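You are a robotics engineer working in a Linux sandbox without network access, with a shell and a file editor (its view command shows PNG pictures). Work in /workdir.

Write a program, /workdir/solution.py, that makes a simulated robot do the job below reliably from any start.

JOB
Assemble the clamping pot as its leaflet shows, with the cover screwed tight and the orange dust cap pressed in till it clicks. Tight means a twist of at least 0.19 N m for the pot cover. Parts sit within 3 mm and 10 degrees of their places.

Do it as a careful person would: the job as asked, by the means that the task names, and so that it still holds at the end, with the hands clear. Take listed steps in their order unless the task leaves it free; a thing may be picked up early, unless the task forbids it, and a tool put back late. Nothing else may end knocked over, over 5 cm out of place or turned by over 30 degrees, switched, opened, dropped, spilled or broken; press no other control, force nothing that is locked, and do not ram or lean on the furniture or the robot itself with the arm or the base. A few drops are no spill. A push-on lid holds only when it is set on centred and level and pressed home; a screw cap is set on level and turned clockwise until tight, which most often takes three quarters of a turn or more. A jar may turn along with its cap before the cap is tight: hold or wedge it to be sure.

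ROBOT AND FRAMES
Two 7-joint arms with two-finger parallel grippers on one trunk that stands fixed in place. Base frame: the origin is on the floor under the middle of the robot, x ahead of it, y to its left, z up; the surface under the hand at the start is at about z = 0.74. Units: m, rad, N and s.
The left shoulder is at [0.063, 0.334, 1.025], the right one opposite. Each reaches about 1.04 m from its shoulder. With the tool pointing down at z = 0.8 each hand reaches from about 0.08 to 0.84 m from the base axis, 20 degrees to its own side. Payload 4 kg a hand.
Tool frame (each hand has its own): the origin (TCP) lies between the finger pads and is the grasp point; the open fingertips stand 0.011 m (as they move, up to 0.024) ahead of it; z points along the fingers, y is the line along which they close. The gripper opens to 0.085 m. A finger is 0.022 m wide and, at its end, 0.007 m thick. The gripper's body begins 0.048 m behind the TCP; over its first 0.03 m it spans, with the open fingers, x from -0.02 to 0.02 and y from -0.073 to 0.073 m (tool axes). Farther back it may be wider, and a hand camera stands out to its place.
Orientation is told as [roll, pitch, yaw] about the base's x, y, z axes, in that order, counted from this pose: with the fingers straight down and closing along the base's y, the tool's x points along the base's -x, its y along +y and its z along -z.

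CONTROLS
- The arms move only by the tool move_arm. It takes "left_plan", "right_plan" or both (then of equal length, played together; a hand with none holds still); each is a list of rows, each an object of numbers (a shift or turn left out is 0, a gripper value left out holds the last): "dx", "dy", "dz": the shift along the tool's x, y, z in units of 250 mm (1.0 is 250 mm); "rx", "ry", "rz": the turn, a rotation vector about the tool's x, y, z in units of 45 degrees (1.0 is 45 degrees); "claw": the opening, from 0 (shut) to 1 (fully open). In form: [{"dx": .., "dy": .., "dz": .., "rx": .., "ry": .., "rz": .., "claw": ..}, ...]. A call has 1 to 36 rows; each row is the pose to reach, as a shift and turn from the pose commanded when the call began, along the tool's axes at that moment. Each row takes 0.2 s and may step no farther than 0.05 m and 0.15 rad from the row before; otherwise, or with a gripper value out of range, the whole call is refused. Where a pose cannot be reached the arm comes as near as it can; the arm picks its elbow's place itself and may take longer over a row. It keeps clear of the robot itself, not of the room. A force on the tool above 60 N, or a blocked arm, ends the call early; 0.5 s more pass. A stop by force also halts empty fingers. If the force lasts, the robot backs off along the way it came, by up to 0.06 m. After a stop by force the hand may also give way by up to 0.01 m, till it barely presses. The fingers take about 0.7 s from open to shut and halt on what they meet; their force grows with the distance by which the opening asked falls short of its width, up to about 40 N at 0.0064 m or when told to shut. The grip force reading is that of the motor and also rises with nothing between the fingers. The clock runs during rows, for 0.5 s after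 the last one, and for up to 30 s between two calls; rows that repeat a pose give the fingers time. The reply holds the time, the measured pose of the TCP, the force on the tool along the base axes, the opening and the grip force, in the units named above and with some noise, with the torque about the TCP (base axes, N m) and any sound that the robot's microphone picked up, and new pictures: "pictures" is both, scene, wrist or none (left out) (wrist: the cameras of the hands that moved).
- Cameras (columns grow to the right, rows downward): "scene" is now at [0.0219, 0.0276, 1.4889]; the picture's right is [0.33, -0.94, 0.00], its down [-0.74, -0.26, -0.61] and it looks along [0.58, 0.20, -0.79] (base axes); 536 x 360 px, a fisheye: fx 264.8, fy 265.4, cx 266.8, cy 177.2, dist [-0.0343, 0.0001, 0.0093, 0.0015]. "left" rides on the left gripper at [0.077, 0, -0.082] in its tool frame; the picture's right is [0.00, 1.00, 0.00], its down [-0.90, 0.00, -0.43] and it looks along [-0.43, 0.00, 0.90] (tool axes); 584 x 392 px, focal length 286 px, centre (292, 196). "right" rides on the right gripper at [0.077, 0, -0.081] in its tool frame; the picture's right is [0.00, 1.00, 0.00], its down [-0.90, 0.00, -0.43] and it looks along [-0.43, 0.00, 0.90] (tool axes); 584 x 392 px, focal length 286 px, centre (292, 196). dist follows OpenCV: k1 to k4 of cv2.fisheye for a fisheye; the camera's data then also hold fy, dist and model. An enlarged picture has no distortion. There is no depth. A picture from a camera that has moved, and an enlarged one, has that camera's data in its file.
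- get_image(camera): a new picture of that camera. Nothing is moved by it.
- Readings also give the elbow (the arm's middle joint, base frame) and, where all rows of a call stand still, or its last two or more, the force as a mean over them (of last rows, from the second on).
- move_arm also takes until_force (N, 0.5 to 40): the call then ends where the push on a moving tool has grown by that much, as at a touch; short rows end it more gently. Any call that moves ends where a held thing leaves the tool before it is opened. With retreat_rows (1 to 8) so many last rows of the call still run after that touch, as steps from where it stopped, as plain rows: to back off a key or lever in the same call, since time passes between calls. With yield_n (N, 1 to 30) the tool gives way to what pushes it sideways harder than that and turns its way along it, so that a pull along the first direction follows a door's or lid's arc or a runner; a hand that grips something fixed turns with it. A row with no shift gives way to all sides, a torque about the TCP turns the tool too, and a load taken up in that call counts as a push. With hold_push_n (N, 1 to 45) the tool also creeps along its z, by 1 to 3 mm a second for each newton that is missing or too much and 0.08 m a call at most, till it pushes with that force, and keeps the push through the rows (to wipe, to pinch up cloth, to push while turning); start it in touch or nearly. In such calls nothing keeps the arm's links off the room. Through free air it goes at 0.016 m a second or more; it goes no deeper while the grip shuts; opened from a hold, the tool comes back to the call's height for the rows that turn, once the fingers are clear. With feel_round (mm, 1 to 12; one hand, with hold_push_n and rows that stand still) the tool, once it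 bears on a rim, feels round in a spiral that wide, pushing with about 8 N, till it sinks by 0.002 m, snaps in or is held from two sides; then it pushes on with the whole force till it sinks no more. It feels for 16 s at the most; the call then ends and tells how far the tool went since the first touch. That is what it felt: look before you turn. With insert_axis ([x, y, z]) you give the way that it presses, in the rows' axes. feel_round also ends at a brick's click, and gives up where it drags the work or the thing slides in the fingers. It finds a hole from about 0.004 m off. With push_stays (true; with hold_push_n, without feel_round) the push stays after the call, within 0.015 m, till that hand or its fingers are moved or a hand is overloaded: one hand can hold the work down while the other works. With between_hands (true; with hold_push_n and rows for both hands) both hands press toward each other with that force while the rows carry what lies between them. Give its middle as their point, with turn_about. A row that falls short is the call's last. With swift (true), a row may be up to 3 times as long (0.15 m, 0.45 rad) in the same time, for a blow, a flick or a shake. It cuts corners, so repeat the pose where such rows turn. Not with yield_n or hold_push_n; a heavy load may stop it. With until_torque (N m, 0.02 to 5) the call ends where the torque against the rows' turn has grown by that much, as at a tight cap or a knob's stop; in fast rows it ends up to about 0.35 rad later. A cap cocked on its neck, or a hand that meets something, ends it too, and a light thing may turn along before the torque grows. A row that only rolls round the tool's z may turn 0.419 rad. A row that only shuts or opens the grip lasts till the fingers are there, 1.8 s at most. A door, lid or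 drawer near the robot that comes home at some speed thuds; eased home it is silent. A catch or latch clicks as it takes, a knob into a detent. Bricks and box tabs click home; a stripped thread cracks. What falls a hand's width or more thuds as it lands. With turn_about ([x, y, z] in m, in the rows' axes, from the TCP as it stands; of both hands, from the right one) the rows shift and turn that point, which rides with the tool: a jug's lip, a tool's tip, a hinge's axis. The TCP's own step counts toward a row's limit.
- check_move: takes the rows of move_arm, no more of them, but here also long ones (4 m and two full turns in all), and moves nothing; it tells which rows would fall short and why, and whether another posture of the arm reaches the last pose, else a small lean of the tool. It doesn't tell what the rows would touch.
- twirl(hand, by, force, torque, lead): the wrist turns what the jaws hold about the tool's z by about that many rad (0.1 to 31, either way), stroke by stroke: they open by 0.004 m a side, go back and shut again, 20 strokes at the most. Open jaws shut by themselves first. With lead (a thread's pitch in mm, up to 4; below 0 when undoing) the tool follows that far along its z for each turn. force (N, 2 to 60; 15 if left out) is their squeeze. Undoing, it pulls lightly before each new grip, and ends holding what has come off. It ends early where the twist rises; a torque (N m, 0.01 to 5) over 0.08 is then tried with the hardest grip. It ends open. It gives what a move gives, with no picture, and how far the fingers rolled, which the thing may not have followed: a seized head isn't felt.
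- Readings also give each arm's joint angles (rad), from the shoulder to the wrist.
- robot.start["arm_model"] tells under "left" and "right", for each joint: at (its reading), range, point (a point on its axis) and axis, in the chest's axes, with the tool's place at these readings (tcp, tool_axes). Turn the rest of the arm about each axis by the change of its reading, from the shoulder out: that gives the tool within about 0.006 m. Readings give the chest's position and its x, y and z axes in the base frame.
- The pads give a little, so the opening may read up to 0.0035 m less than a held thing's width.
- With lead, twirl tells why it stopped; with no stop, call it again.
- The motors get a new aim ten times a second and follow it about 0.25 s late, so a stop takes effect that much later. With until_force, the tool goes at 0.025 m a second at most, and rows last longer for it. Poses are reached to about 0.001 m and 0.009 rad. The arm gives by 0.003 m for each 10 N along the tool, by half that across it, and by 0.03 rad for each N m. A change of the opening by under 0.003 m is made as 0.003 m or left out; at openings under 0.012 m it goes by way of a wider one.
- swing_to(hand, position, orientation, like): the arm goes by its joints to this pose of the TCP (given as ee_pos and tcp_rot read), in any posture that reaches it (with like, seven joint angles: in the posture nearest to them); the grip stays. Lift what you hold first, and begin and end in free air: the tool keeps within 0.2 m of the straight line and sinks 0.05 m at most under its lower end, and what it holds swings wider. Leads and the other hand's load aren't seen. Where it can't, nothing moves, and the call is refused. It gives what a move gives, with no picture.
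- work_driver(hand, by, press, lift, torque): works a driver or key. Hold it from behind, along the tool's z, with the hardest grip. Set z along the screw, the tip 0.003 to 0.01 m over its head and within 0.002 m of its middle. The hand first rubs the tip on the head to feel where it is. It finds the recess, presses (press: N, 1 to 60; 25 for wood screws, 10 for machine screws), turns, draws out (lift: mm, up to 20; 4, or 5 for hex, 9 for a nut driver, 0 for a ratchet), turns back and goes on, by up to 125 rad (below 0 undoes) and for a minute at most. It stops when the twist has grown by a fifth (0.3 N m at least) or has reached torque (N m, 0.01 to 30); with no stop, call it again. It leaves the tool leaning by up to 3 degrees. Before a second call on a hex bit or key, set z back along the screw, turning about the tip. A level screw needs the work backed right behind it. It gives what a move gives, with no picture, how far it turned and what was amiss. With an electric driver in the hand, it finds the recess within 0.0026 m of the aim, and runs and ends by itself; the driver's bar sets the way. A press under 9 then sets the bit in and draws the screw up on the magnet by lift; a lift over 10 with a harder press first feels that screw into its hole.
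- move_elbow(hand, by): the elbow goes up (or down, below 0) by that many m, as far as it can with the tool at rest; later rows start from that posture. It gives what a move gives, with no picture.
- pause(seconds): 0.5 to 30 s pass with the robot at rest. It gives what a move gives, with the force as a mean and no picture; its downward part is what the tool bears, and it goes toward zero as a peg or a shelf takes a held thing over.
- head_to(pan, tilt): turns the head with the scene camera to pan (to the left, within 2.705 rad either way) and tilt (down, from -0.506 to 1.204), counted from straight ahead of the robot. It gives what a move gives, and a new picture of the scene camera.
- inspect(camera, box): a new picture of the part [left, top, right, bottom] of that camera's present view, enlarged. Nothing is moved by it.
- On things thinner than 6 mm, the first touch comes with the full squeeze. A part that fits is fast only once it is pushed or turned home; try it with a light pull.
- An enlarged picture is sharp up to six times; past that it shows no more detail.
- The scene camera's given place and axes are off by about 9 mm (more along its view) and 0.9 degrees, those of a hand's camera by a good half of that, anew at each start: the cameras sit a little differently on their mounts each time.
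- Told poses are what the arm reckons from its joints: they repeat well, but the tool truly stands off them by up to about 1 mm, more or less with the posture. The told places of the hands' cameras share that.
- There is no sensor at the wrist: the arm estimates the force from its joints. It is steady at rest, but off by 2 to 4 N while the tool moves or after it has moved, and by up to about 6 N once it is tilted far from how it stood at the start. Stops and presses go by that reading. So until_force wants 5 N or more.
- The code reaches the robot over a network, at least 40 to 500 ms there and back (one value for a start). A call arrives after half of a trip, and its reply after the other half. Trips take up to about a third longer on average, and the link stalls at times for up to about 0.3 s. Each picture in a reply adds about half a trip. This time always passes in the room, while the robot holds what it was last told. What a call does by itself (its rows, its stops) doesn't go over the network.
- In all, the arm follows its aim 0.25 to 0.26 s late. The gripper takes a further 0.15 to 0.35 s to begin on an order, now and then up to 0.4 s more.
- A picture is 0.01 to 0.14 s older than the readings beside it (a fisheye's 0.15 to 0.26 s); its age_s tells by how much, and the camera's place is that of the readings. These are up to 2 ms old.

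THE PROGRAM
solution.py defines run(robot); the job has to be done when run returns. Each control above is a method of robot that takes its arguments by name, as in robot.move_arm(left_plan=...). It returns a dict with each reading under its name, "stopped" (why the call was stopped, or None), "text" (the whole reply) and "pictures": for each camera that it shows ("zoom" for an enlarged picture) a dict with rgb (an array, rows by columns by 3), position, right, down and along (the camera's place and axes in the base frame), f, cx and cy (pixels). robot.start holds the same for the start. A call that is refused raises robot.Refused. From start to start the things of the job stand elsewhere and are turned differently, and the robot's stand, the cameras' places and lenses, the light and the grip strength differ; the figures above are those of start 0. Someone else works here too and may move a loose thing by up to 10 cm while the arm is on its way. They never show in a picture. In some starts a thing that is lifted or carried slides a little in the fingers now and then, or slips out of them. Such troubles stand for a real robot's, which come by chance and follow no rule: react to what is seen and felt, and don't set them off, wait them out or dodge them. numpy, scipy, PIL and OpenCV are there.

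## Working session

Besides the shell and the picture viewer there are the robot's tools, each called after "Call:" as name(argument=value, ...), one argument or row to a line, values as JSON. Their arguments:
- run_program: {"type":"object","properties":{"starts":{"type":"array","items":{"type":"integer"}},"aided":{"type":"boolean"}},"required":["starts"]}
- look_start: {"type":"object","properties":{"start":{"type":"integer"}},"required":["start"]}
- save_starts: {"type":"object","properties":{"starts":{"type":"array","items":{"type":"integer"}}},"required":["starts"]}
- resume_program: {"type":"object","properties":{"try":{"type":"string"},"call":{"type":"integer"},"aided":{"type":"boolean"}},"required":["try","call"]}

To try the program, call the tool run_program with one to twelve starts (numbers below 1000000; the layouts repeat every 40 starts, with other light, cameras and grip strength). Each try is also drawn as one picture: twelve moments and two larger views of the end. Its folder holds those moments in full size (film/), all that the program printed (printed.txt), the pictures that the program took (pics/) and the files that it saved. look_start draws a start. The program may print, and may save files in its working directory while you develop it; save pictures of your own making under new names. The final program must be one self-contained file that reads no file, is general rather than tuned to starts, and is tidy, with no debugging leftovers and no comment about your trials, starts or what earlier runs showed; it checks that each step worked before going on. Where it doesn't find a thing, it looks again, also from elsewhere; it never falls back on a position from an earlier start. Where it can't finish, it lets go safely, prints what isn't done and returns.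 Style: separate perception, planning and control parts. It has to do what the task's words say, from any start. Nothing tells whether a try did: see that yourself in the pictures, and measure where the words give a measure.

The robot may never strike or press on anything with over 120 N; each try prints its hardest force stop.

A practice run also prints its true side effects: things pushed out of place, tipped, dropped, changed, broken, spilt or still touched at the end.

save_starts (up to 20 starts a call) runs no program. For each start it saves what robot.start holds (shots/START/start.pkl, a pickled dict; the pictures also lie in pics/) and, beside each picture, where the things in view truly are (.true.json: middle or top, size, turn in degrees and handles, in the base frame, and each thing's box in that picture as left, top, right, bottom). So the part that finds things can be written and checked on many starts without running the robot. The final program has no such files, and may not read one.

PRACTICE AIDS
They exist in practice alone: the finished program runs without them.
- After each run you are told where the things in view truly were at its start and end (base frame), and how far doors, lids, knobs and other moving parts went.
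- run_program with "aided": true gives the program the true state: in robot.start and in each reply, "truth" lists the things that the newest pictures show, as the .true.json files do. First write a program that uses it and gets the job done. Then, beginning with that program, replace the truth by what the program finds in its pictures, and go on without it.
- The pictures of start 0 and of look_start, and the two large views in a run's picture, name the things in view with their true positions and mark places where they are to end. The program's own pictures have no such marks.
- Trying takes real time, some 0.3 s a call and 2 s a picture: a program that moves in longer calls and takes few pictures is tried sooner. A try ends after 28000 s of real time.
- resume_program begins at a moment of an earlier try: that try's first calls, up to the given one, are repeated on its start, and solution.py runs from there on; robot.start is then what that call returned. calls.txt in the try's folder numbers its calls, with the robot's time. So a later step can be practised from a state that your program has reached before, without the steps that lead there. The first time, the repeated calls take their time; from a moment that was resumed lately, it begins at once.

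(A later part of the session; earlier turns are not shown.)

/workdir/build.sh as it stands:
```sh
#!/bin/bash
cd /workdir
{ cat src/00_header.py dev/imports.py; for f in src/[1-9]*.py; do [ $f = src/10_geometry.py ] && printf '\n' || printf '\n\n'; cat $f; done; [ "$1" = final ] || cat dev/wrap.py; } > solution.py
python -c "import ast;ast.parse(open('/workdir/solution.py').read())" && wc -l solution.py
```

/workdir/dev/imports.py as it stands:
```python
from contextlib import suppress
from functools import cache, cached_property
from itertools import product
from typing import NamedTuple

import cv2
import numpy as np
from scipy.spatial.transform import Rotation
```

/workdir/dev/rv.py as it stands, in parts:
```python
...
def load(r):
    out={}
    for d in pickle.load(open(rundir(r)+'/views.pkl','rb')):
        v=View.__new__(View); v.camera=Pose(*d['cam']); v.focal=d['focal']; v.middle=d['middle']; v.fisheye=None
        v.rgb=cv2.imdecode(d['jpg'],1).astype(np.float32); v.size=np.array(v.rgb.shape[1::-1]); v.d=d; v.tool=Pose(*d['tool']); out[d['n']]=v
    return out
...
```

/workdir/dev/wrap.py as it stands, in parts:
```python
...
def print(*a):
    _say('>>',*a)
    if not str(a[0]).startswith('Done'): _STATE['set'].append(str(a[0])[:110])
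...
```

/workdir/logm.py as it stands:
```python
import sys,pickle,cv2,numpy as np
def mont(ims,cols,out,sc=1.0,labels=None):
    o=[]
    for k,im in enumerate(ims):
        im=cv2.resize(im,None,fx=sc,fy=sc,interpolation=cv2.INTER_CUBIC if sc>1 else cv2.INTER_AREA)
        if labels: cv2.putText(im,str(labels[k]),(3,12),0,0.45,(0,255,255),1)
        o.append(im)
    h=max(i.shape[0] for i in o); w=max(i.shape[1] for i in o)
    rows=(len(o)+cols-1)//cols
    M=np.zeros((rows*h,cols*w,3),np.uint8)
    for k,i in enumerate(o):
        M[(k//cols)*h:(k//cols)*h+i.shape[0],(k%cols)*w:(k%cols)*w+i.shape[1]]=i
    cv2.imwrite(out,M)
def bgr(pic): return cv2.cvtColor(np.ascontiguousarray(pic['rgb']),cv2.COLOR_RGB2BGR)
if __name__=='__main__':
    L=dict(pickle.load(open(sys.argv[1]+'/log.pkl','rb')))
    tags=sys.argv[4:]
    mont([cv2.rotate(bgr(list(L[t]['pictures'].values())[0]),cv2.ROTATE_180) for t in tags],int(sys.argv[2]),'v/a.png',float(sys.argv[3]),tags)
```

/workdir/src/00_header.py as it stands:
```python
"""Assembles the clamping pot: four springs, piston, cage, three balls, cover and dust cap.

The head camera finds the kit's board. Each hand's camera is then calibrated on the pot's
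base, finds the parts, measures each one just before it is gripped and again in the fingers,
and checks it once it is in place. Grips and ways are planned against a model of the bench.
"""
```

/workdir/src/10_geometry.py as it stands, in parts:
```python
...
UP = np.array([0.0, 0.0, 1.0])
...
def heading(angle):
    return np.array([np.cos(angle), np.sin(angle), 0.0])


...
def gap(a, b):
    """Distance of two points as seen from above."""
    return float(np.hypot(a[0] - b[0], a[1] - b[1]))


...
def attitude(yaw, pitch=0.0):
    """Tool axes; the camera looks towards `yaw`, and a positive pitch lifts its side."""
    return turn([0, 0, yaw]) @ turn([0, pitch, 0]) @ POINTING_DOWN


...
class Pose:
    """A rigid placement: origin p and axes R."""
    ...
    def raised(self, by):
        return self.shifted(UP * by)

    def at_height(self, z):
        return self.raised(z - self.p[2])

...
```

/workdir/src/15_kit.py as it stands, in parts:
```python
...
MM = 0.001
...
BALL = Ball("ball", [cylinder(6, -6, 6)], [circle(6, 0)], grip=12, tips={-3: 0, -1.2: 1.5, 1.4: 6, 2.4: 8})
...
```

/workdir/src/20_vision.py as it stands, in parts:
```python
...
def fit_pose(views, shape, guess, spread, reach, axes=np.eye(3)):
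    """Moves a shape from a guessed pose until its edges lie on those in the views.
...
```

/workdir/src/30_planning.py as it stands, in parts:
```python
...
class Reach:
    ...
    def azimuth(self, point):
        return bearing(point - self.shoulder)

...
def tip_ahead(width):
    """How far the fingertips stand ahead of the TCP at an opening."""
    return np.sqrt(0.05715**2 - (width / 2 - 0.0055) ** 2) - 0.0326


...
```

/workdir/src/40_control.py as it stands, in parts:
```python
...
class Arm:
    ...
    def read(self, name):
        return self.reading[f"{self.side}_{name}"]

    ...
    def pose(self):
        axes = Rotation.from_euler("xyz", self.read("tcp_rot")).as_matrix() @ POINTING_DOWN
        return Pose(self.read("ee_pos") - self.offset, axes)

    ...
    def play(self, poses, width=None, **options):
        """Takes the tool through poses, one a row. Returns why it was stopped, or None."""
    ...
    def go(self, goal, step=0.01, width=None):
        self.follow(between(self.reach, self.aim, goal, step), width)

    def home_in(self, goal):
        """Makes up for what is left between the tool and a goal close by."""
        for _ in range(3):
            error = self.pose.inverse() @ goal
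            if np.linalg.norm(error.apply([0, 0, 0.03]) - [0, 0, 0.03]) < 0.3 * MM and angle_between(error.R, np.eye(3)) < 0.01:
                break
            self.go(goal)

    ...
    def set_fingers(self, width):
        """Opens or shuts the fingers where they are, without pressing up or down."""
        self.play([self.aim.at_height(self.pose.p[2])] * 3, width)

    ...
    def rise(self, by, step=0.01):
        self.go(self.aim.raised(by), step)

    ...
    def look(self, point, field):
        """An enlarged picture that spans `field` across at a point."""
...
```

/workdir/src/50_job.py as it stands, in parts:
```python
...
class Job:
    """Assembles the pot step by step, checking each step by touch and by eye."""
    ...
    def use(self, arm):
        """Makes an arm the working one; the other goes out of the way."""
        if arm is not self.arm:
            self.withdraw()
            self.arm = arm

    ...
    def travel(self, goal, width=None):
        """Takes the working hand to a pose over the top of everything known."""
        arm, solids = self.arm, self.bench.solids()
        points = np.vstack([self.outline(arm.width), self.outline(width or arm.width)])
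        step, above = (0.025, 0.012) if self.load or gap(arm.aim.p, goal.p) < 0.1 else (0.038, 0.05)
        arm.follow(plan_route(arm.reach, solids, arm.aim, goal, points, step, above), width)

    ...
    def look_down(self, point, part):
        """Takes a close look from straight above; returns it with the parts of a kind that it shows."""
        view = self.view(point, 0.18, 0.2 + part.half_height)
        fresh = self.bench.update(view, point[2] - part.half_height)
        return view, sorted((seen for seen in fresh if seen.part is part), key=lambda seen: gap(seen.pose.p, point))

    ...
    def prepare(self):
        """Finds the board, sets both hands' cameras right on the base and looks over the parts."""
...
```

Call:
run_program(
  starts=[5,7,8,13,15,16],
  aided=true,
)

```text
start 5: the program ran to its end; ended at 602 s after 302 calls; force stops 0; side effects: none; picture: runs/015_start5/film.png
truly, at the start (base frame, m): die spring middle [0.71, 0.141, 0.759], turned -52.0 degrees; die spring middle [0.605, 0.046, 0.759], turned -162.0 degrees; die spring middle [0.453, 0.234, 0.759], turned -136.0 degrees; die spring middle [0.681, 0.228, 0.759], turned -12.0 degrees; pot piston middle [0.518, 0.242, 0.756], turned 111.0 degrees; ball cage middle [0.492, 0.093, 0.753], turned 120.0 degrees; steel ball middle [0.666, 0.284, 0.754], turned -82.0 degrees; steel ball middle [0.644, 0.116, 0.758], turned -12.0 degrees; steel ball middle [0.592, 0.096, 0.754], turned -111.0 degrees; pot cover middle [0.619, -0.309, 0.783], turned 115.0 degrees; dust cap middle [0.548, -0.189, 0.761], turned -108.0 degrees; clamping pot base middle [0.6, -0.03, 0.772], turned -90.0 degrees; pot kit board middle [0.57, -0.03, 0.75], turned -90.0 degrees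; sliding jaw middle [0.66, 0.478, 0.751], turned 92.0 degrees
truly, at the end (base frame, m): die spring middle [0.584, -0.015, 0.772], turned -72.0 degrees; die spring middle [0.616, -0.015, 0.772], turned -123.0 degrees; die spring middle [0.615, -0.045, 0.772], turned -174.0 degrees; die spring middle [0.586, -0.045, 0.772], turned 48.0 degrees; pot piston middle [0.6, -0.03, 0.791], turned 110.0 degrees; ball cage middle [0.601, -0.03, 0.799], turned 150.0 degrees; steel ball middle [0.666, 0.284, 0.754], turned -83.0 degrees; steel ball middle [0.644, 0.115, 0.758], turned -62.0 degrees; steel ball middle [0.621, -0.03, 0.804], turned -101.0 degrees; pot cover middle [0.619, -0.309, 0.783], turned 115.0 degrees; dust cap middle [0.548, -0.189, 0.761], turned -108.0 degrees; fixed jaw middle [0.66, 0.542, 0.751], turned 92.0 degrees; sliding jaw middle [0.66, 0.478, 0.751], turned 92.0 degrees
Setback: the part slipped out of the fingers; Setback: the fingers closed to 22 mm on the ball; Setback: the fingers closed to 22 mm on the ball; Setback: the fingers closed to 22 mm on the ball; Setback: the fingers closed to 22 mm on the ball; Setback: the fingers closed to 22 mm on the ball; Setback: the fingers closed to 22 mm on the ball; Not done: put the three balls into the cage; screw the cover tight; press the dust cap in (the fingers closed

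start 7: the program ran to its end; ended at 533 s after 269 calls; force stops 0; side effects: none; picture: runs/015_start7/film.png
truly, at the start (base frame, m): die spring middle [0.736, 0.136, 0.759], turned 29.0 degrees; die spring middle [0.828, 0.118, 0.751], turned -136.0 degrees; die spring middle [0.65, 0.119, 0.759], turned 170.0 degrees; die spring middle [0.553, -0.057, 0.759], turned 27.0 degrees; pot piston middle [0.559, 0.083, 0.756], turned 47.0 degrees; ball cage middle [0.61, -0.035, 0.753], turned -70.0 degrees; steel ball middle [0.606, -0.055, 0.758], turned 112.0 degrees; steel ball middle [0.707, -0.086, 0.754], turned -23.0 degrees; steel ball middle [0.826, 0.052, 0.746], turned -102.0 degrees; pot cover middle [0.785, -0.415, 0.783], turned 33.0 degrees; dust cap middle [0.694, -0.363, 0.759], turned 134.0 degrees; sliding jaw middle [0.76, 0.328, 0.751], turned 92.0 degrees; pot kit board middle [0.67, -0.18, 0.75], turned -90.0 degrees; clamping pot base middle [0.7, -0.18, 0.772], turned -90.0 degrees; fixed jaw middle [0.76, 0.392, 0.751], turned 92.0 degrees
truly, at the end (base frame, m): die spring middle [0.685, -0.195, 0.772], turned 61.0 degrees; die spring middle [0.715, -0.195, 0.772], turned -153.0 degrees; die spring middle [0.686, -0.166, 0.772], turned 91.0 degrees; die spring middle [0.715, -0.165, 0.772], turned 37.0 degrees; pot piston middle [0.7, -0.18, 0.791], turned 46.0 degrees; ball cage middle [0.609, -0.035, 0.753], turned -70.0 degrees; steel ball middle [0.607, -0.054, 0.758], turned 104.0 degrees; steel ball middle [0.707, -0.086, 0.754], turned -23.0 degrees; steel ball middle [0.826, 0.052, 0.746], turned -102.0 degrees; pot cover middle [0.785, -0.415, 0.783], turned 33.0 degrees; dust cap middle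 [0.694, -0.363, 0.759], turned 134.0 degrees
Setback: the fingers closed to 22 mm on the ball; Setback: the fingers closed to 22 mm on the ball; Setback: the fingers closed to 22 mm on the ball; Setback: the fingers closed to 22 mm on the ball; Setback: the fingers closed to 22 mm on the ball; Setback: the fingers closed to 22 mm on the ball; Not done: put the cage on the piston; put the three balls into the cage; screw the cover tight; press the dust

start 8: the program ran to its end; ended at 772 s after 348 calls; force stops 0; side effects: none; picture: runs/015_start8/film.png
truly, at the start (base frame, m): die spring middle [0.492, 0.249, 0.759], turned -71.0 degrees; die spring middle [0.479, 0.21, 0.759], turned -180.0 degrees; die spring middle [0.687, 0.224, 0.759], turned -37.0 degrees; die spring middle [0.611, 0.036, 0.759], turned 9.0 degrees; pot piston middle [0.588, 0.255, 0.756], turned -19.0 degrees; ball cage middle [0.723, 0.086, 0.752], turned 91.0 degrees; steel ball middle [0.707, 0.144, 0.754], turned 133.0 degrees; steel ball middle [0.461, 0.158, 0.754], turned 122.0 degrees; steel ball middle [0.475, 0.119, 0.754], turned 31.0 degrees; pot cover middle [0.461, -0.308, 0.783], turned -109.0 degrees; dust cap middle [0.682, -0.275, 0.759], turned 60.0 degrees; clamping pot base middle [0.6, -0.08, 0.772], turned -90.0 degrees; pot kit board middle [0.57, -0.08, 0.75], turned -90.0 degrees; sliding jaw middle [0.66, 0.428, 0.751], turned 92.0 degrees; fixed jaw middle [0.66, 0.492, 0.751], turned 92.0 degrees; clamping knob middle [0.747, 0.408, 0.758], turned -90.0 degrees
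truly, at the end (base frame, m): die spring middle [0.586, -0.065, 0.772], turned -102.0 degrees; die spring middle [0.615, -0.095, 0.772], turned -177.0 degrees; die spring middle [0.585, -0.094, 0.772], turned 23.0 degrees; die spring middle [0.616, -0.065, 0.772], turned 58.0 degrees; pot piston middle [0.6, -0.08, 0.791], turned -18.0 degrees; ball cage middle [0.601, -0.081, 0.799], turned 30.0 degrees; steel ball middle [0.591, -0.098, 0.804], turned 132.0 degrees; steel ball middle [0.621, -0.081, 0.804], turned 128.0 degrees; steel ball middle [0.591, -0.063, 0.804], turned 32.0 degrees; pot cover middle [0.6, -0.08, 0.795], turned -109.0 degrees; dust cap middle [0.6, -0.08, 0.834], turned 60.0 degrees; fixed jaw middle [0.66, 0.492, 0.751], turned 92.0 degrees
Setback: the fingers closed to 22 mm on the spring

start 13: the program ran to its end; ended at 734 s after 357 calls; force stops 0; side effects: none; picture: runs/015_start13/film.png
truly, at the start (base frame, m): die spring middle [0.731, 0.298, 0.751], turned 127.0 degrees; die spring middle [0.737, 0.168, 0.751], turned -56.0 degrees; die spring middle [0.515, 0.282, 0.759], turned 170.0 degrees; die spring middle [0.738, 0.053, 0.746], turned -90.0 degrees; pot piston middle [0.65, 0.336, 0.752], turned -41.0 degrees; ball cage middle [0.474, 0.056, 0.753], turned 126.0 degrees; steel ball middle [0.713, 0.212, 0.754], turned -92.0 degrees; steel ball middle [0.461, 0.213, 0.754], turned 76.0 degrees; steel ball middle [0.534, 0.178, 0.754], turned -164.0 degrees; pot cover middle [0.59, -0.297, 0.783], turned -104.0 degrees; dust cap middle [0.57, -0.183, 0.759], turned 113.0 degrees; sliding jaw middle [0.66, 0.478, 0.751], turned 92.0 degrees; fixed jaw middle [0.66, 0.542, 0.751],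 turned 92.0 degrees; clamping knob middle [0.747, 0.458, 0.758], turned -90.0 degrees; aluminium billet middle [0.751, 0.54, 0.757], turned 2.0 degrees; clamping pot base middle [0.6, -0.03, 0.772], turned -90.0 degrees
truly, at the end (base frame, m): die spring middle [0.616, -0.015, 0.772], turned -5.0 degrees; die spring middle [0.584, -0.015, 0.772], turned 140.0 degrees; die spring middle [0.615, -0.046, 0.772], turned -79.0 degrees; pot piston middle [0.6, -0.03, 0.791], turned -109.0 degrees; steel ball middle [0.59, -0.013, 0.804], turned -92.0 degrees; steel ball middle [0.59, -0.048, 0.804], turned 76.0 degrees; steel ball middle [0.62, -0.031, 0.804], turned -163.0 degrees; pot cover middle [0.6, -0.03, 0.795], turned -94.0 degrees; dust cap middle [0.6, -0.03, 0.834], turned 116.0 degrees; fixed jaw middle [0.66, 0.542, 0.751], turned 92.0 degrees; sliding jaw middle [0.66, 0.478, 0.751], turned 92.0 degrees
clean

start 15: the program ran to its end; ended at 872 s after 436 calls; force stops 0; side effects: none; picture: runs/015_start15/film.png
truly, at the start (base frame, m): die spring middle [0.578, 0.335, 0.751], turned -139.0 degrees; die spring middle [0.682, 0.123, 0.746], turned 90.0 degrees; die spring middle [0.486, 0.067, 0.759], turned 68.0 degrees; die spring middle [0.694, 0.237, 0.751], turned -91.0 degrees; pot piston middle [0.667, 0.294, 0.756], turned -88.0 degrees; ball cage middle [0.471, 0.254, 0.753], turned 169.0 degrees; steel ball middle [0.511, 0.134, 0.754], turned 150.0 degrees; steel ball middle [0.543, 0.245, 0.766], turned -112.0 degrees; steel ball middle [0.646, 0.241, 0.754], turned -25.0 degrees; pot cover middle [0.561, -0.261, 0.783], turned 59.0 degrees; dust cap middle [0.401, -0.193, 0.759], turned 93.0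 degrees; clamping pot base middle [0.55, -0.03, 0.772], turned -90.0 degrees; pot kit board middle [0.52, -0.03, 0.75], turned -90.0 degrees; sliding jaw middle [0.61, 0.478, 0.751], turned 92.0 degrees; clamping knob middle [0.697, 0.458, 0.758], turned -90.0 degrees; fixed jaw middle [0.61, 0.542, 0.751], turned 92.0 degrees
truly, at the end (base frame, m): die spring middle [0.534, -0.045, 0.772], turned -89.0 degrees; die spring middle [0.565, -0.045, 0.772], turned 76.0 degrees; die spring middle [0.565, -0.015, 0.772], turned 142.0 degrees; die spring middle [0.536, -0.015, 0.772], turned -121.0 degrees; pot piston middle [0.55, -0.03, 0.791], turned -99.0 degrees; ball cage middle [0.55, -0.03, 0.799], turned 150.0 degrees; steel ball middle [0.57, -0.03, 0.804], turned 147.0 degrees; steel ball middle [0.54, -0.013, 0.804], turned -114.0 degrees; steel ball middle [0.54, -0.048, 0.804], turned -23.0 degrees; pot cover middle [0.55, -0.03, 0.795], turned 59.0 degrees; dust cap middle [0.55, -0.03, 0.835], turned 96.0 degrees; fixed jaw middle [0.61, 0.542, 0.751], turned 92.0 degrees; sliding jaw middle [0.61, 0.478, 0.751], turned 92.0 degrees
clean

start 16: the program ran to its end; ended at 833 s after 426 calls; force stops 0; side effects: none; picture: runs/015_start16/film.png
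truly, at the start (base frame, m): die spring middle [0.483, -0.028, 0.759], turned -127.0 degrees; die spring middle [0.511, -0.042, 0.759], turned -74.0 degrees; die spring middle [0.739, 0.183, 0.746], turned 92.0 degrees; die spring middle [0.654, -0.03, 0.759], turned 57.0 degrees; pot piston middle [0.536, 0.166, 0.756], turned 115.0 degrees; ball cage middle [0.631, 0.211, 0.753], turned 155.0 degrees; steel ball middle [0.568, 0.07, 0.754], turned -167.0 degrees; steel ball middle [0.531, 0.096, 0.754], turned 8.0 degrees; steel ball middle [0.682, 0.052, 0.754], turned 142.0 degrees; pot cover middle [0.666, -0.251, 0.783], turned 112.0 degrees; dust cap middle [0.544, -0.247, 0.759], turned 42.0 degrees; pot kit board middle [0.57, -0.13, 0.75], turned -90.0 degrees; clamping pot base middle [0.6, -0.13, 0.772], turned -90.0 degrees; sliding jaw middle [0.66, 0.378, 0.751], turned 92.0 degrees; clamping knob middle [0.747, 0.358, 0.758], turned -90.0 degrees; fixed jaw middle [0.66, 0.442, 0.751], turned 92.0 degrees
truly, at the end (base frame, m): die spring middle [0.585, -0.145, 0.772], turned -127.0 degrees; die spring middle [0.585, -0.115, 0.772], turned -135.0 degrees; die spring middle [0.615, -0.146, 0.772], turned 60.0 degrees; die spring middle [0.615, -0.115, 0.772], turned 66.0 degrees; pot piston middle [0.6, -0.13, 0.791], turned 114.0 degrees; ball cage middle [0.6, -0.13, 0.799], turned 30.0 degrees; steel ball middle [0.59, -0.113, 0.804], turned 173.0 degrees; steel ball middle [0.59, -0.148, 0.804], turned 11.0 degrees; steel ball middle [0.62, -0.13, 0.804], turned 127.0 degrees; pot cover middle [0.6, -0.13, 0.795], turned 112.0 degrees; dust cap middle [0.6, -0.13, 0.835], turned 41.0 degrees; fixed jaw middle [0.66, 0.442, 0.751], turned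 92.0 degrees
Setback: the part slipped out of the fingers
```

```bash
cd /workdir && for s in 5 7 8; do echo == $s; grep -v "home\|>> Setb" runs/015_start$s/log.txt | grep -m2 -B5 -A3 "closed to" | cut -c1-220; done; for s in 13 15 16; do sed -n '/Done: screw/,$p' runs/015_start$s/log.txt | grep "snap\|height\|feel" | cut -c1-160; done; grep -B3 -A4 "left the tool" runs/015_*/log.txt | cut -c11-220
```

```text
== 5
 408.8 #226   measure ball [44.5, 145.6, 10.0] t0 y-1 d [0.2, -0.3, -0.0] q0.92 ERR[-0.5, -0.4, -0.0] tilt31
 408.8 #226 MOVE ball left final merit -11.2 open 22 pick [44.5, 145.6, 36.9] t0 y-20 place [-9.5, 17.4, 87.9] t0 y-20
 420.5 #232   feel False dz 0.1 dxy [0.3, 0.0] F [-2.0, -1.0, 1.0]
 422.3 #233   fingers 0.0 -> 0.0
 423.6 #234   fingers 22.0 -> 22.1
 423.6 #234    ! the fingers closed to 22 mm on the ball q [0.28, 1.0, -0.16, 1.12, 0.16, 1.03, -0.09] at [644.0, 115.0, 787.0]
 434.0 #237   see bal[45.7,144.1,10] q0.7
 442.8 #239   measure ball [45.7, 144.2, 10.0] t0 y1 d [-0.1, 0.2, -0.0] q0.73 ERR[0.7, 0.2, -0.0] tilt30
 442.8 #239 MOVE ball left final merit -11.2 open 22 pick [45.7, 144.2, 36.9] t0 y-20 place [-9.5, 17.4, 87.9] t0 y-20
 454.6 #245   feel False dz -0.8 dxy [0.0, -0.1] F [-1.0, 0.0, -1.0]
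 456.4 #246   fingers 0.0 -> 0.0
 457.6 #247   fingers 22.0 -> 22.1
 457.6 #247    ! the fingers closed to 22 mm on the ball q [0.28, 1.0, -0.15, 1.1, 0.15, 1.05, -0.09] at [645.0, 114.0, 786.0]
 467.6 #250   see bal[44.3,146,10] q0.8
 476.3 #252   measure ball [44.6, 145.8, 10.0] t0 y-1 d [0.3, -0.2, -0.0] q0.86 ERR[-0.4, -0.2, -0.0] tilt34
 476.3 #252 MOVE ball left final merit -11.2 open 22 pick [44.6, 145.8, 36.9] t0 y-20 place [-9.5, 17.4, 87.9] t0 y-20
== 7
 381.8 #196   measure ball [-93.7, 125.1, 10.1] t0 y-1 d [0.2, 0.1, 0.1] q0.77 ERR[0.3, 0.1, 0.1] tilt11
 381.8 #196 MOVE ball right aside merit -9.2 open 22 pick [-93.7, 125.1, 37.0] t0 y30 place [-129.9, 220.1, 32.9] t0 y30
 390.7 #201   feel False dz -0.4 dxy [-0.4, 0.2] F [0.0, 0.0, 4.0]
 392.5 #202   fingers 0.0 -> 0.0
 393.7 #203   fingers 22.0 -> 22.1
 393.7 #203    ! the fingers closed to 22 mm on the ball q [0.38, 0.97, -0.18, 1.17, 0.18, 1.01, -0.05] at [606.0, -56.0, 787.0]
 401.0 #206   see cag[-89.7,145.5,5.6] q1.0 bal[-92.9,124.8,10] q0.7
 406.6 #208   measure ball [-93.4, 125.2, 10.1] t0 y1 d [-0.6, 0.3, 0.1] q0.70 ERR[0.6, -0.8, 0.1] tilt20
 406.6 #208 MOVE ball right aside merit -9.2 open 22 pick [-93.4, 125.2, 37.1] t0 y30 place [-129.9, 220.1, 32.9] t0 y30
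 417.0 #214   feel False dz 0.3 dxy [-0.2, -0.3] F [1.0, 2.0, 2.0]
 418.8 #215   fingers 0.0 -> 0.0
 419.9 #216   fingers 22.0 -> 22.1
 419.9 #216    ! the fingers closed to 22 mm on the ball q [0.38, 0.97, -0.18, 1.18, 0.17, 1.0, -0.05] at [606.0, -56.0, 787.0]
 427.5 #219   see cag[-89.7,145.4,5.5] q1.0 bal[-92.7,125.2,10] q0.6
 433.2 #221   measure ball [-92.7, 125.6, 10.0] t0 y0 d [-0.1, 0.5, 0.0] q0.55 ERR[1.3, -0.4, 0.0] tilt17
 433.2 #221 MOVE ball right aside merit -9.2 open 22 pick [-92.7, 125.6, 37.0] t0 y30 place [-129.9, 220.1, 32.9] t0 y30
== 8
 147.5 #65   measure spring [-121.0, 290.0, 11.0] t0 y-1 d [0.0, -0.0, 0.2] q1.00 ERR[0.0, -0.0, -0.0] tilt0
 147.5 #65 MOVE spring left final merit -0.0 open 22 pick [-121.0, 290.0, 38.0] t0 y-20 place [-15.0, 15.0, 51.0] t0 y-40
 157.3 #71   feel False dz -0.2 dxy [0.5, 0.8] F [-1.0, 1.0, 3.0]
 159.3 #72   fingers 0.0 -> 0.0
 161.0 #73   fingers 22.0 -> 22.1
 161.0 #73    ! the fingers closed to 22 mm on the spring q [-0.02, 0.72, -0.44, 1.88, 0.49, 0.65, -0.38] at [478.0, 211.0, 786.0]
 166.4 #76   see spr[-107.7,329.1,10.9] q1.0 bal[-139.2,238,6] q0.9
 169.1 #78   see spr[-108.2,329,10.8] q1.0
 172.9 #80   measure spring [-108.1, 329.0, 11.0] t0 y1 d [0.1, -0.0, 0.2] q1.00 ERR[-0.1, -0.0, -0.0] tilt0
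 677.0 #330   feel False dz 0.2 dxy [-1.0, 0.5] F [1.0, 0.0, 0.0]
 680.0 #332   feel False dz 0.5 dxy [-0.7, 0.1] F [2.0, -0.0, -2.0]
 690.9 #339   feel True dz 8.1 dxy [0.3, 0.2] F [2.0, -1.0, -1.0]
 698.9 #341   feel False dz 2.8 dxy [0.2, 0.1] F [1.0, -0.0, 5.0]
 715.6 #350   feel False dz 0.0 dxy [-0.4, -0.2] F [3.0, 1.0, 1.0]
 715.6 #351     move_arm stopped in row 29 (right hand): the force on the tool changed by as much as was asked; the commanded pose now  ['heard: snap'] snap
 727.2 #355   height 0.7 ERR[0.0, 0.0, -0.5] tilt0
 824.2 #412   feel False dz 0.4 dxy [0.2, -0.1] F [-1.0, 0.0, -0.0]
 827.5 #414   feel False dz 0.1 dxy [0.2, -0.2] F [0.0, -2.0, -2.0]
 838.1 #420   feel False dz 3.1 dxy [0.4, 0.7] F [-2.0, -0.0, 4.0]
 838.1 #421     move_arm  ['heard: snap'] snap
 854.6 #429   feel False dz 0.0 dxy [0.6, 0.1] F [1.0, 1.0, -1.0]
 865.4 #434   height 1.7 ERR[-0.0, -0.0, -1.5] tilt0
 788.7 #402   feel False dz -0.3 dxy [0.1, 0.3] F [0.0, 4.0, 0.0]
 791.6 #404   feel False dz 0.6 dxy [0.6, 0.8] F [1.0, 4.0, -1.0]
 801.5 #410   feel False dz 3.1 dxy [0.3, 0.4] F [-1.0, 1.0, 6.0]
 801.5 #411     move_arm  ['heard: snap'] snap
 817.1 #419   feel False dz -0.5 dxy [-0.4, -0.1] F [-1.0, 2.0, 0.0]
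 827.4 #424   height 1.3 ERR[-0.0, -0.0, -1.5] tilt0
tart16/log.txt- 222.2 #119   feel False dz 0.2 dxy [0.4, -0.2] F [-3.0, 0.0, -1.0]
tart16/log.txt- 223.8 #120   fingers 0.0 -> 11.7
tart16/log.txt- 225.1 #121   feel False dz 0.4 dxy [0.6, 0.0] F [-0.0, -0.0, -2.0]
tart16/log.txt: 225.1 #122     move_arm stopped in row 19 (left hand): the held thing left the tool; the commanded pose is now the measured one [] 
tart16/log.txt- 229.1 #122    ! the part slipped out of the fingers q [0.34, 0.89, -0.44, 1.48, 0.44, 0.88, 1.0] at [511.0, 29.0, 784.0]
tart16/log.txt- 229.1 #122 >> Setback: the part slipped out of the fingers
tart16/log.txt- 236.5 #125   see pis[-64.4,294.5,10.1] q1.0 spr[-73.3,169.5,6]t90 q0.5 bal[-69.4,225.4,6] q0.7 bal[-32.3,199.2,6] q0.7
tart16/log.txt- 240.5 #127   see spr[-74,169.5,5.9]t90 q0.6 bal[-31.5,199.9,6] q0.7 bal[-68.6,226,6] q0.7

tart5/log.txt- 232.9 #124   feel False dz -0.0 dxy [-0.6, -0.1] F [-1.0, 1.0, -0.0]
tart5/log.txt- 234.7 #125   fingers 0.0 -> 12.0
tart5/log.txt- 236.1 #126   feel False dz 0.2 dxy [-0.5, -0.5] F [-1.0, -1.0, -1.0]
tart5/log.txt: 236.1 #127     move_arm stopped in row 9 (left hand): the held thing left the tool; the commanded pose is now the measured one [] 
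tart5/log.txt- 238.4 #127    ! the part slipped out of the fingers q [0.31, 0.77, -0.23, 1.55, 0.21, 0.85, -0.2] at [528.0, 104.0, 810.0]
tart5/log.txt- 238.4 #127 >> Setback: the part slipped out of the fingers
tart5/log.txt- 243.6 #130   see cag[-108.4,122.1,5.9] q1.0 pis[-83,270.6,9.6] q1.0 spr[-98.5,176.4,11] q0.6 bal[-8.5,125.5,6] q0.6 bal[44.3,145.4,10] q0.9
tart5/log.txt- 247.7 #132   see cag[-107.8,123,6.1] q1.0 spr[-97.2,176.7,10.8] q1.0
```

```bash
cd /workdir && cat > solution.py <<'E'
import numpy as np
def run(robot):
    S={'o':robot.start}
    h='left' if robot.start['left_ee_pos'][2]<robot.start['right_ee_pos'][2] else 'right'
    def mv(rows,**k):
        o=robot.move_arm(**{h+'_plan':rows},**k); S['o']=o; return o
    def say(t): o=S['o']; print(t,'z %.1f w %.1f'%(o[h+'_ee_pos'][2]*1000,o[h+'_width']*1000),o[h+'_ft_force'],o[h+'_grip_force'],(o['stopped'] or '')[20:70])
    say('start')
    for push,w in [(1.0,0.010),(3,0.010),(6,0.0),(3,0.0085)]:
        mv([dict(claw=.018/.085)]*2)
        mv([dict(dz=.0007*k/.25) for k in range(1,30)],until_force=6); say('touch')
        mv([dict(dz=push/1000/.25)]*3); say('push')
        mv([dict(claw=w/.085)]); say('shut')
        mv([dict(dz=-.001*k/.25) for k in range(1,15)]); say('lift')
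        if S['o'][h+'_width']>0.0095 and S['o'][h+'_grip_force']>5:
            robot.inspect(camera=h,box=[240,150,345,220])
            mv([dict(dy=.002*k/.25) for k in list(range(1,10))+list(range(8,-1,-1))]); say('shake')
            mv([dict(dz=.001*k/.25) for k in range(1,14-int(push))],until_force=6); say('back')
            mv([dict(claw=.018/.085)]*2)
            mv([dict(dz=-.002*k/.25) for k in range(1,5)])
E
```

```text
(no output)
```

Call:
resume_program(
  try="015_start5",
  call=231,
)

```text
start 5: the program ran to its end; ended at 467 s after 20 calls; force stops 0; side effects: none; picture: runs/016_start5/film.png
truly, at the start (base frame, m): die spring middle [0.71, 0.141, 0.759], turned -52.0 degrees; die spring middle [0.605, 0.046, 0.759], turned -162.0 degrees; die spring middle [0.453, 0.234, 0.759], turned -136.0 degrees; die spring middle [0.681, 0.228, 0.759], turned -12.0 degrees; pot piston middle [0.518, 0.242, 0.756], turned 111.0 degrees; ball cage middle [0.492, 0.093, 0.753], turned 120.0 degrees; steel ball middle [0.666, 0.284, 0.754], turned -82.0 degrees; steel ball middle [0.644, 0.116, 0.758], turned -12.0 degrees; steel ball middle [0.592, 0.096, 0.754], turned -111.0 degrees; pot cover middle [0.619, -0.309, 0.783], turned 115.0 degrees; dust cap middle [0.548, -0.189, 0.761], turned -108.0 degrees; clamping pot base middle [0.6, -0.03, 0.772], turned -90.0 degrees; pot kit board middle [0.57, -0.03, 0.75], turned -90.0 degrees; sliding jaw middle [0.66, 0.478, 0.751], turned 92.0 degrees
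truly, at the end (base frame, m): die spring middle [0.585, -0.015, 0.772], turned -72.0 degrees; die spring middle [0.616, -0.015, 0.772], turned -123.0 degrees; die spring middle [0.615, -0.045, 0.772], turned -174.0 degrees; die spring middle [0.586, -0.045, 0.772], turned 48.0 degrees; pot piston middle [0.6, -0.03, 0.791], turned 110.0 degrees; ball cage middle [0.601, -0.03, 0.799], turned 150.0 degrees; steel ball middle [0.666, 0.284, 0.754], turned -83.0 degrees; steel ball middle [0.645, 0.116, 0.758], turned -12.0 degrees; steel ball middle [0.621, -0.03, 0.804], turned -101.0 degrees; pot cover middle [0.619, -0.309, 0.783], turned 115.0 degrees; dust cap middle [0.548, -0.189, 0.761], turned -108.0 degrees; clamping pot base middle [0.6, -0.03, 0.772], turned -90.0 degrees; pot kit board middle [0.57, -0.03, 0.75], turned -90.0 degrees; towel middle [0.846, 0.195, 0.759], its own corners [[0.829, 0.186, 0.741], [0.787, 0.111, 0.752], [0.896, 0.11, 0.741], [0.931, 0.313, 0.741]], 25% lying open; leaflet middle [0.868, -0.147, 0.873], turned -91.0 degrees; clamping knob middle [0.747, 0.458, 0.758], turned -90.0 degrees
start z 792.7 w 22.4 [0.0, 0.4, -1.8] 0.1 
touch z 783.9 w 18.4 [-1.1, 1.1, 0.2] 0.0 eft hand): the force on the tool changed by as muc
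push z 783.8 w 18.4 [-1.1, 1.1, 1.6] 0.1 
shut z 783.9 w 9.6 [-0.9, 0.3, 1.5] 1.3 
lift z 796.5 w 8.8 [-0.9, 0.1, -0.1] 0.2 
touch z 783.8 w 17.6 [-1.6, -0.3, -0.4] 0.0 eft hand): the force on the tool changed by as muc
push z 783.7 w 17.6 [-2.9, 0.2, 3.6] 0.0 
shut z 784.0 w 12.5 [0.4, -0.7, 3.5] 0.2 
lift z 794.7 w 9.9 [-0.6, -0.3, -0.1] 0.1 
touch z 783.8 w 17.9 [-0.9, 0.9, 0.8] 0.1 eft hand): the force on the tool changed by as muc
push z 783.7 w 17.9 [-4.0, 2.1, 9.0] 0.0 
shut z 786.4 w 0.0 [-1.2, -0.6, 10.7] 14.1 
lift z 788.1 w 0.0 [-1.3, -2.1, -0.2] 19.2 eft hand): the held thing left the tool; the comma
touch z 783.8 w 17.9 [-0.7, -0.7, -1.6] 0.0 eft hand): the force on the tool changed by as muc
push z 783.8 w 17.9 [-1.9, -0.3, 1.9] 0.3 
shut z 783.9 w 9.1 [-0.3, -0.7, 2.0] 1.9 
lift z 794.1 w 8.0 [-0.2, 0.1, -0.8] 0.1
```

Call:
resume_program(
  try="015_start7",
  call=200,
)

```text
start 7: the program ran to its end; ended at 439 s after 20 calls; force stops 0; side effects: none; picture: runs/017_start7/film.png
truly, at the start (base frame, m): die spring middle [0.736, 0.136, 0.759], turned 29.0 degrees; die spring middle [0.828, 0.118, 0.751], turned -136.0 degrees; die spring middle [0.65, 0.119, 0.759], turned 170.0 degrees; die spring middle [0.553, -0.057, 0.759], turned 27.0 degrees; pot piston middle [0.559, 0.083, 0.756], turned 47.0 degrees; ball cage middle [0.61, -0.035, 0.753], turned -70.0 degrees; steel ball middle [0.606, -0.055, 0.758], turned 112.0 degrees; steel ball middle [0.707, -0.086, 0.754], turned -23.0 degrees; steel ball middle [0.826, 0.052, 0.746], turned -102.0 degrees; pot cover middle [0.785, -0.415, 0.783], turned 33.0 degrees; dust cap middle [0.694, -0.363, 0.759], turned 134.0 degrees; sliding jaw middle [0.76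, 0.328, 0.751], turned 92.0 degrees; pot kit board middle [0.67, -0.18, 0.75], turned -90.0 degrees; clamping pot base middle [0.7, -0.18, 0.772], turned -90.0 degrees; fixed jaw middle [0.76, 0.392, 0.751], turned 92.0 degrees
truly, at the end (base frame, m): die spring middle [0.685, -0.195, 0.772], turned 61.0 degrees; die spring middle [0.715, -0.195, 0.772], turned -153.0 degrees; die spring middle [0.686, -0.166, 0.772], turned 91.0 degrees; die spring middle [0.715, -0.165, 0.772], turned 37.0 degrees; pot piston middle [0.701, -0.18, 0.791], turned 46.0 degrees; ball cage middle [0.609, -0.035, 0.753], turned -71.0 degrees; steel ball middle [0.606, -0.055, 0.758], turned 123.0 degrees; steel ball middle [0.707, -0.086, 0.754], turned -23.0 degrees; steel ball middle [0.826, 0.052, 0.746], turned -102.0 degrees; pot cover middle [0.785, -0.415, 0.783], turned 33.0 degrees; dust cap middle [0.694, -0.363, 0.759], turned 134.0 degrees; pot kit board middle [0.67, -0.18, 0.75], turned -90.0 degrees; clamping pot base middle [0.7, -0.18, 0.772], turned -90.0 degrees; towel middle [0.946, 0.045, 0.759], its own corners [[0.929, 0.036, 0.741], [0.887, -0.039, 0.752], [0.996, -0.04, 0.741], [1.031, 0.163, 0.741]], 25% lying open; sliding jaw middle [0.76, 0.328, 0.751], turned 92.0 degrees; clamping knob middle [0.847, 0.308, 0.758], turned -90.0 degrees
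start z 793.1 w 22.4 [1.0, 0.7, 1.3] 0.0 
touch z 782.9 w 18.4 [-0.1, 0.9, 2.3] 0.3 ight hand): the force on the tool changed by as mu
push z 782.9 w 18.4 [-0.4, 0.7, 4.0] 0.1 
shut z 783.0 w 10.4 [-0.2, 0.5, 4.1] 3.4 
lift z 795.7 w 8.8 [0.3, -0.4, -1.6] 0.0 
touch z 783.1 w 17.6 [-1.0, 0.7, 2.7] 0.0 ight hand): the force on the tool changed by as mu
push z 783.1 w 17.6 [-2.7, -0.3, 7.0] 0.0 
shut z 783.3 w 10.4 [-2.2, 0.5, 6.3] 7.1 
lift z 794.1 w 9.9 [0.7, 1.0, -0.5] 0.1 
touch z 782.9 w 17.9 [-0.1, 0.7, 3.0] 0.1 ight hand): the force on the tool changed by as mu
push z 782.8 w 18.4 [-3.2, -1.3, 11.6] 0.3 
shut z 786.9 w 0.0 [-0.9, -0.1, 13.3] 6.8 
lift z 787.6 w 0.0 [0.7, 1.0, 1.7] 0.0 ight hand): the held thing left the tool; the comm
touch z 783.1 w 17.9 [0.3, 0.1, 2.2] 0.1 ight hand): the force on the tool changed by as mu
push z 783.1 w 17.9 [-1.0, -0.8, 6.2] 0.0 
shut z 786.0 w 3.5 [-0.5, 0.3, 9.7] 5.9 
lift z 789.8 w 7.2 [0.6, 0.7, -0.4] 0.1 ight hand): the held thing left the tool; the comm
```

```bash
cd /workdir && cat > solution.py <<'E'
import numpy as np
def run(robot):
    S={'o':robot.start}
    h='left' if robot.start['left_ee_pos'][2]<robot.start['right_ee_pos'][2] else 'right'
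    def mv(rows,**k):
        o=robot.move_arm(**{h+'_plan':rows},**k); S['o']=o; return o
    def ball():
        T=robot.get_image(camera=h)['truth']; p=np.array(S['o'][h+'_ee_pos'])
        return min((t['centre'] for t in T if t['name']=='steel ball'),key=lambda c:np.linalg.norm(c-p))
    def say(t): o=S['o']; print(t,'z %.1f w %.1f'%(o[h+'_ee_pos'][2]*1000,o[h+'_width']*1000),o[h+'_grip_force'],(o['stopped'] or '')[28:50],ball(),end=' | ')
    U=lambda mm:mm/250
    for w,wait in [(9.5,0),(8.5,0),(7,0),(5,0),(0,0)]:
        mv([dict(claw=.016/.085)]*2)
        mv([dict(dz=U(.7*k)) for k in range(1,30)],until_force=6)
        mv([dict(dz=U(1.5))]*2)
        mv([dict(claw=w/85)]+[dict(dz=U(-8)),dict(dz=U(-10))]); say('w%s'%w)
        for k in range(2): mv([dict()]); say('')
        print()
        mv([dict(claw=.018/.085)]*2)
E
```

```text
(no output)
```

Call:
resume_program(
  try="015_start7",
  call=200,
  aided=true,
)

```text
start 7: the program ran to its end; ended at 446 s after 50 calls; force stops 0; side effects: none; picture: runs/018_start7/film.png
truly, at the start (base frame, m): die spring middle [0.736, 0.136, 0.759], turned 29.0 degrees; die spring middle [0.828, 0.118, 0.751], turned -136.0 degrees; die spring middle [0.65, 0.119, 0.759], turned 170.0 degrees; die spring middle [0.553, -0.057, 0.759], turned 27.0 degrees; pot piston middle [0.559, 0.083, 0.756], turned 47.0 degrees; ball cage middle [0.61, -0.035, 0.753], turned -70.0 degrees; steel ball middle [0.606, -0.055, 0.758], turned 112.0 degrees; steel ball middle [0.707, -0.086, 0.754], turned -23.0 degrees; steel ball middle [0.826, 0.052, 0.746], turned -102.0 degrees; pot cover middle [0.785, -0.415, 0.783], turned 33.0 degrees; dust cap middle [0.694, -0.363, 0.759], turned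 134.0 degrees; sliding jaw middle [0.76, 0.328, 0.751], turned 92.0 degrees; pot kit board middle [0.67, -0.18, 0.75], turned -90.0 degrees; clamping pot base middle [0.7, -0.18, 0.772], turned -90.0 degrees; fixed jaw middle [0.76, 0.392, 0.751], turned 92.0 degrees
truly, at the end (base frame, m): pot piston middle [0.7, -0.18, 0.791], turned 46.0 degrees; ball cage middle [0.61, -0.035, 0.753], turned -69.0 degrees; steel ball middle [0.606, -0.055, 0.758], turned 111.0 degrees; steel ball middle [0.707, -0.086, 0.754], turned -23.0 degrees; pot cover middle [0.785, -0.415, 0.783], turned 33.0 degrees; dust cap middle [0.694, -0.363, 0.759], turned 134.0 degrees; pot kit board middle [0.67, -0.18, 0.75], turned -90.0 degrees; clamping pot base middle [0.7, -0.18, 0.772], turned -90.0 degrees; towel middle [0.946, 0.045, 0.759], its own corners [[0.929, 0.036, 0.741], [0.887, -0.039, 0.752], [0.996, -0.04, 0.741], [1.031, 0.163, 0.741]], 25% lying open; sliding jaw middle [0.76, 0.328, 0.751], turned 92.0 degrees; clamping knob middle [0.847, 0.308, 0.758], turned -90.0 degrees; leaflet middle [0.96, -0.325, 0.873], turned -89.0 degrees
w9.5 z 791.7 w 8.8 0.0  [0.606, -0.055, 0.758] |  z 791.6 w 8.8 0.0  [0.606, -0.055, 0.758] |  z 791.6 w 8.8 0.0  [0.606, -0.055, 0.758] | 
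w8.5 z 791.2 w 3.2 0.1 ): the held thing left [0.606, -0.055, 0.758] |  z 791.1 w 8.0 0.1  [0.606, -0.055, 0.758] |  z 791.2 w 8.0 0.0  [0.606, -0.055, 0.758] | 
w7 z 791.5 w 3.2 0.0 ): the held thing left [0.606, -0.055, 0.758] |  z 791.6 w 6.7 0.1  [0.606, -0.055, 0.758] |  z 791.6 w 6.7 0.0  [0.606, -0.055, 0.758] | 
w5 z 791.7 w 5.1 0.1 ): the held thing left [0.606, -0.055, 0.758] |  z 791.7 w 6.1 0.0  [0.606, -0.055, 0.758] |  z 791.7 w 6.1 0.0  [0.606, -0.055, 0.758] | 
w0 z 791.6 w 0.0 23.3 ): the held thing left [0.606, -0.055, 0.758] |  z 791.4 w 0.0 22.6  [0.606, -0.055, 0.758] |  z 791.5 w 0.0 22.8  [0.606, -0.055, 0.758] |
```

```bash
cd /workdir && cat > exp.sh <<'E'
#!/bin/bash
cd /workdir && ./build.sh >/dev/null && cat $1 >> solution.py && python -c "import ast;ast.parse(open('/workdir/solution.py').read())"
E
chmod +x exp.sh; cat > dev/e1.py <<'E'

def _run(robot):
    job=Job(robot); job.prepare()
    B=_STATE['B']; off=np.r_[(B-job.bench.base.p)[:2],0]
    seen=min((s for s in job.bench.loose if s.part is BALL),key=lambda s:gap(s.pose.p,[.592,.096]))
    job.use(job.arms[1]); arm=job.arm
    def locate():
        v=arm.look(seen.pose.p,0.07); p,q=fit_pose([v],BALL,seen.pose,[3*MM,3*MM,0,0,0,0],3*MM)
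        t=min((t['centre'] for t in v.rec['truth'] if t['name']=='steel ball'),key=lambda c:gap(c,seen.pose.p))
        if gap(p.p,t-off)>1.2*MM: p=Pose(t-off).at_height(.754)
        seen.pose=p
    job.look_down(seen.pose.p,BALL); locate()
    out=[]
    for pitch,s,hs in [(0,11,(-1,0,.7,1.4)),(45,1.5,(0,1,2)),(68,2.5,(0,1,2,3))]:
        yaw=arm.reach.azimuth(seen.pose.p)+np.pi
        R=attitude(yaw,np.radians(pitch))
        for h in hs:
            def tool(z): return Pose(seen.pose.p-heading(yaw)*s*MM+UP*z*MM,R)@Pose([11*MM,0,-tip_ahead(.012)])
            job.travel(tool(25),0.02); locate(); arm.go(tool(8)); arm.home_in(tool(8)); arm.go(tool(h),.003); arm.home_in(tool(h))
            arm.play([arm.aim],0.007); w=arm.width; g=arm.read('grip_force')
            try: arm.go(arm.aim.raised(.005),.003); arm.play([arm.aim]*8)
            except Setback: pass
            _b.print('p%d h%.1f w%.1f/%.0fN -> %.1f/%.0fN'%(pitch,h,w*1000,g,arm.width*1000,arm.read('grip_force')),end=' | ')
            if arm.width>.009: arm.go(tool(h+.5),.003)
            arm.set_fingers(.02); arm.rise(.01)
E
./exp.sh dev/e1.py
```

```text
(no output)
```

Call:
run_program(
  starts=[5],
  aided=true,
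)

```text
start 5: the program ran to its end; ended at 118 s after 55 calls; force stops 0; side effects: none; picture: runs/019_start5/film.png
truly, at the start (base frame, m): die spring middle [0.71, 0.141, 0.759], turned -52.0 degrees; die spring middle [0.605, 0.046, 0.759], turned -162.0 degrees; die spring middle [0.453, 0.234, 0.759], turned -136.0 degrees; die spring middle [0.681, 0.228, 0.759], turned -12.0 degrees; pot piston middle [0.518, 0.242, 0.756], turned 111.0 degrees; ball cage middle [0.492, 0.093, 0.753], turned 120.0 degrees; steel ball middle [0.666, 0.284, 0.754], turned -82.0 degrees; steel ball middle [0.644, 0.116, 0.758], turned -12.0 degrees; steel ball middle [0.592, 0.096, 0.754], turned -111.0 degrees; pot cover middle [0.619, -0.309, 0.783], turned 115.0 degrees; dust cap middle [0.548, -0.189, 0.761], turned -108.0 degrees; clamping pot base middle [0.6, -0.03, 0.772], turned -90.0 degrees; pot kit board middle [0.57, -0.03, 0.75], turned -90.0 degrees; sliding jaw middle [0.66, 0.478, 0.751], turned 92.0 degrees
truly, at the end (base frame, m): die spring middle [0.71, 0.141, 0.759], turned -52.0 degrees; die spring middle [0.605, 0.046, 0.759], turned -162.0 degrees; die spring middle [0.453, 0.234, 0.759], turned -136.0 degrees; die spring middle [0.681, 0.228, 0.759], turned -12.0 degrees; pot piston middle [0.518, 0.242, 0.756], turned 111.0 degrees; ball cage middle [0.492, 0.093, 0.753], turned 120.0 degrees; steel ball middle [0.666, 0.284, 0.754], turned -83.0 degrees; steel ball middle [0.645, 0.115, 0.758], turned -12.0 degrees; steel ball middle [0.591, 0.096, 0.754], turned -111.0 degrees; pot cover middle [0.619, -0.309, 0.783], turned 115.0 degrees; dust cap middle [0.548, -0.189, 0.761], turned -108.0 degrees;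 pot kit board middle [0.57, -0.03, 0.75], turned -90.0 degrees; clamping pot base middle [0.6, -0.03, 0.772], turned -90.0 degrees; towel middle [0.846, 0.195, 0.759], its own corners [[0.829, 0.186, 0.741], [0.787, 0.111, 0.752], [0.896, 0.11, 0.741], [0.931, 0.313, 0.741]], 25% lying open; leaflet middle [0.868, -0.147, 0.873], turned -91.0 degrees; clamping knob middle [0.747, 0.458, 0.758], turned -90.0 degrees
p0 h-1.0 w9.6/6N -> 9.6/5N | CRASH ^^^^^^^^^^^^^^^^^^^^^^^^^^^^^^^^^^^^^^^^^^^^^^^^^^^^^^^^^^^^^^^
  File "solution.py", line 1279, in follow
    stopped = self.play(poses + poses[-1:] * 2, width)
  File "solution.py", line 1274, in play
    raise Setback(f"the {self.side} arm fell short")
<run_path>.Setback: the left arm fell short
```

```bash
cd /workdir && tail -32 runs/019_start5/log.txt | cut -c1-200; python dev/rv.py 2 1.2 19_5 $(python -c "
import pickle;print(*[d['n'] for d in pickle.load(open('runs/019_start5/views.pkl','rb'))][-2:])")
```

```text
   7.7 #1 park right [-0.52, 0.15, 0.24, 1.77, -0.04, 1.23, 0.06]
  15.9 #2 park left [-0.48, 0.14, 0.24, 1.78, -0.04, 1.22, 0.03]
  38.9 #13 cal 5 [2.8, -0.7, 0.3] [-8.9, 2.9, 5.3] [599.5, -29.5, 748.0] t0 y-0 yaw -0.0019 q0.97
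  44.8 #15   see cov[18.6,-279,34.8] q0.9 dus[-51.9,-158.6,13.3]t8 q0.6
  48.0 #17   see dus[-51.1,-158.8,12.6]t8 q0.6
  51.4 #19   see cag[-108,123,6.7] q1.0 dus[-52.1,-158.8,12.9]t7 q0.6 spr[5.5,77,11] q0.4 bal[44.3,146.9,10] q0.7 bal[-8,127,6] q0.7
  58.1 #21 park right [-0.49, 0.14, 0.27, 1.78, -0.04, 1.22, 0.06]
  79.9 #31 cal 5 [1.6, 2.6, -7.1] [-1.0, 0.0, -7.0] [600.1, -28.6, 748.0] t0 y0 yaw 0.0008 q0.96
  84.2 #33   see cag[-107.9,123,6.2] q1.0 pis[-82.2,271.6,10.6] q1.0 spr[-146.5,263.3,11] q0.6 bal[-7,125.5,6] q0.6
  87.6 #35   see spr[6,77,11] q0.5 spr[111,171,11] q0.6 spr[81,258,11] q0.7 bal[66,314,6] q0.8 bal[44,145,10] q0.7 bal[-8,126,6] q0.8
  87.6 #35 board yaw 0.0003 offset [0.6, 0.9, 0.0]
  90.9 #37   see spr[5.3,75.7,10.9] q1.0 bal[44.6,145.6,10] q0.8 bal[-7.9,125.8,6] q0.8
 106.0 #48   home [0.2, -1.4, 5.8] 0.007
 114.3 #53   fingers 20.0 -> 22.7
 117.7 #55    ! the left arm fell short q [0.29, 0.96, -0.26, 1.2, 0.22, 1.02, -0.13] at [606.0, 82.0, 792.0]
 117.7 #55 Traceback (most recent call last):
  File "solution.py", line 1815, in run
    try: _run(_Robot(robot))
         ~~~~^^^^^^^^^^^^^^^
  File "solution.py", line 1837, in _run
    job.travel(tool(25),0.02); locate(); arm.go(tool(8)); arm.home_in(tool(8)); arm.go(tool(h),.003); arm.home_in(tool(h))
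    ~~~~~~~~~~^^^^^^^^^^^^^^^
  File "solution.py", line 1389, in travel
    arm.follow(plan_route(arm.reach, solids, arm.aim, goal, points, step, above), width)
    ~~~~~~~~~~^^^^^^^^^^^^^^^^^^^^^^^^^^^^^^^^^^^^^^^^^^^^^^^^^^^^^^^^^^^^^^^^^^^^^^^^^^
  File "solution.py", line 1279, in follow
    stopped = self.play(poses + poses[-1:] * 2, width)
  File "solution.py", line 1274, in play
    raise Setback(f"the {self.side} arm fell short")
<run_path>.Setback: the left arm fell short

 117.7 #55 end cpu 4
```

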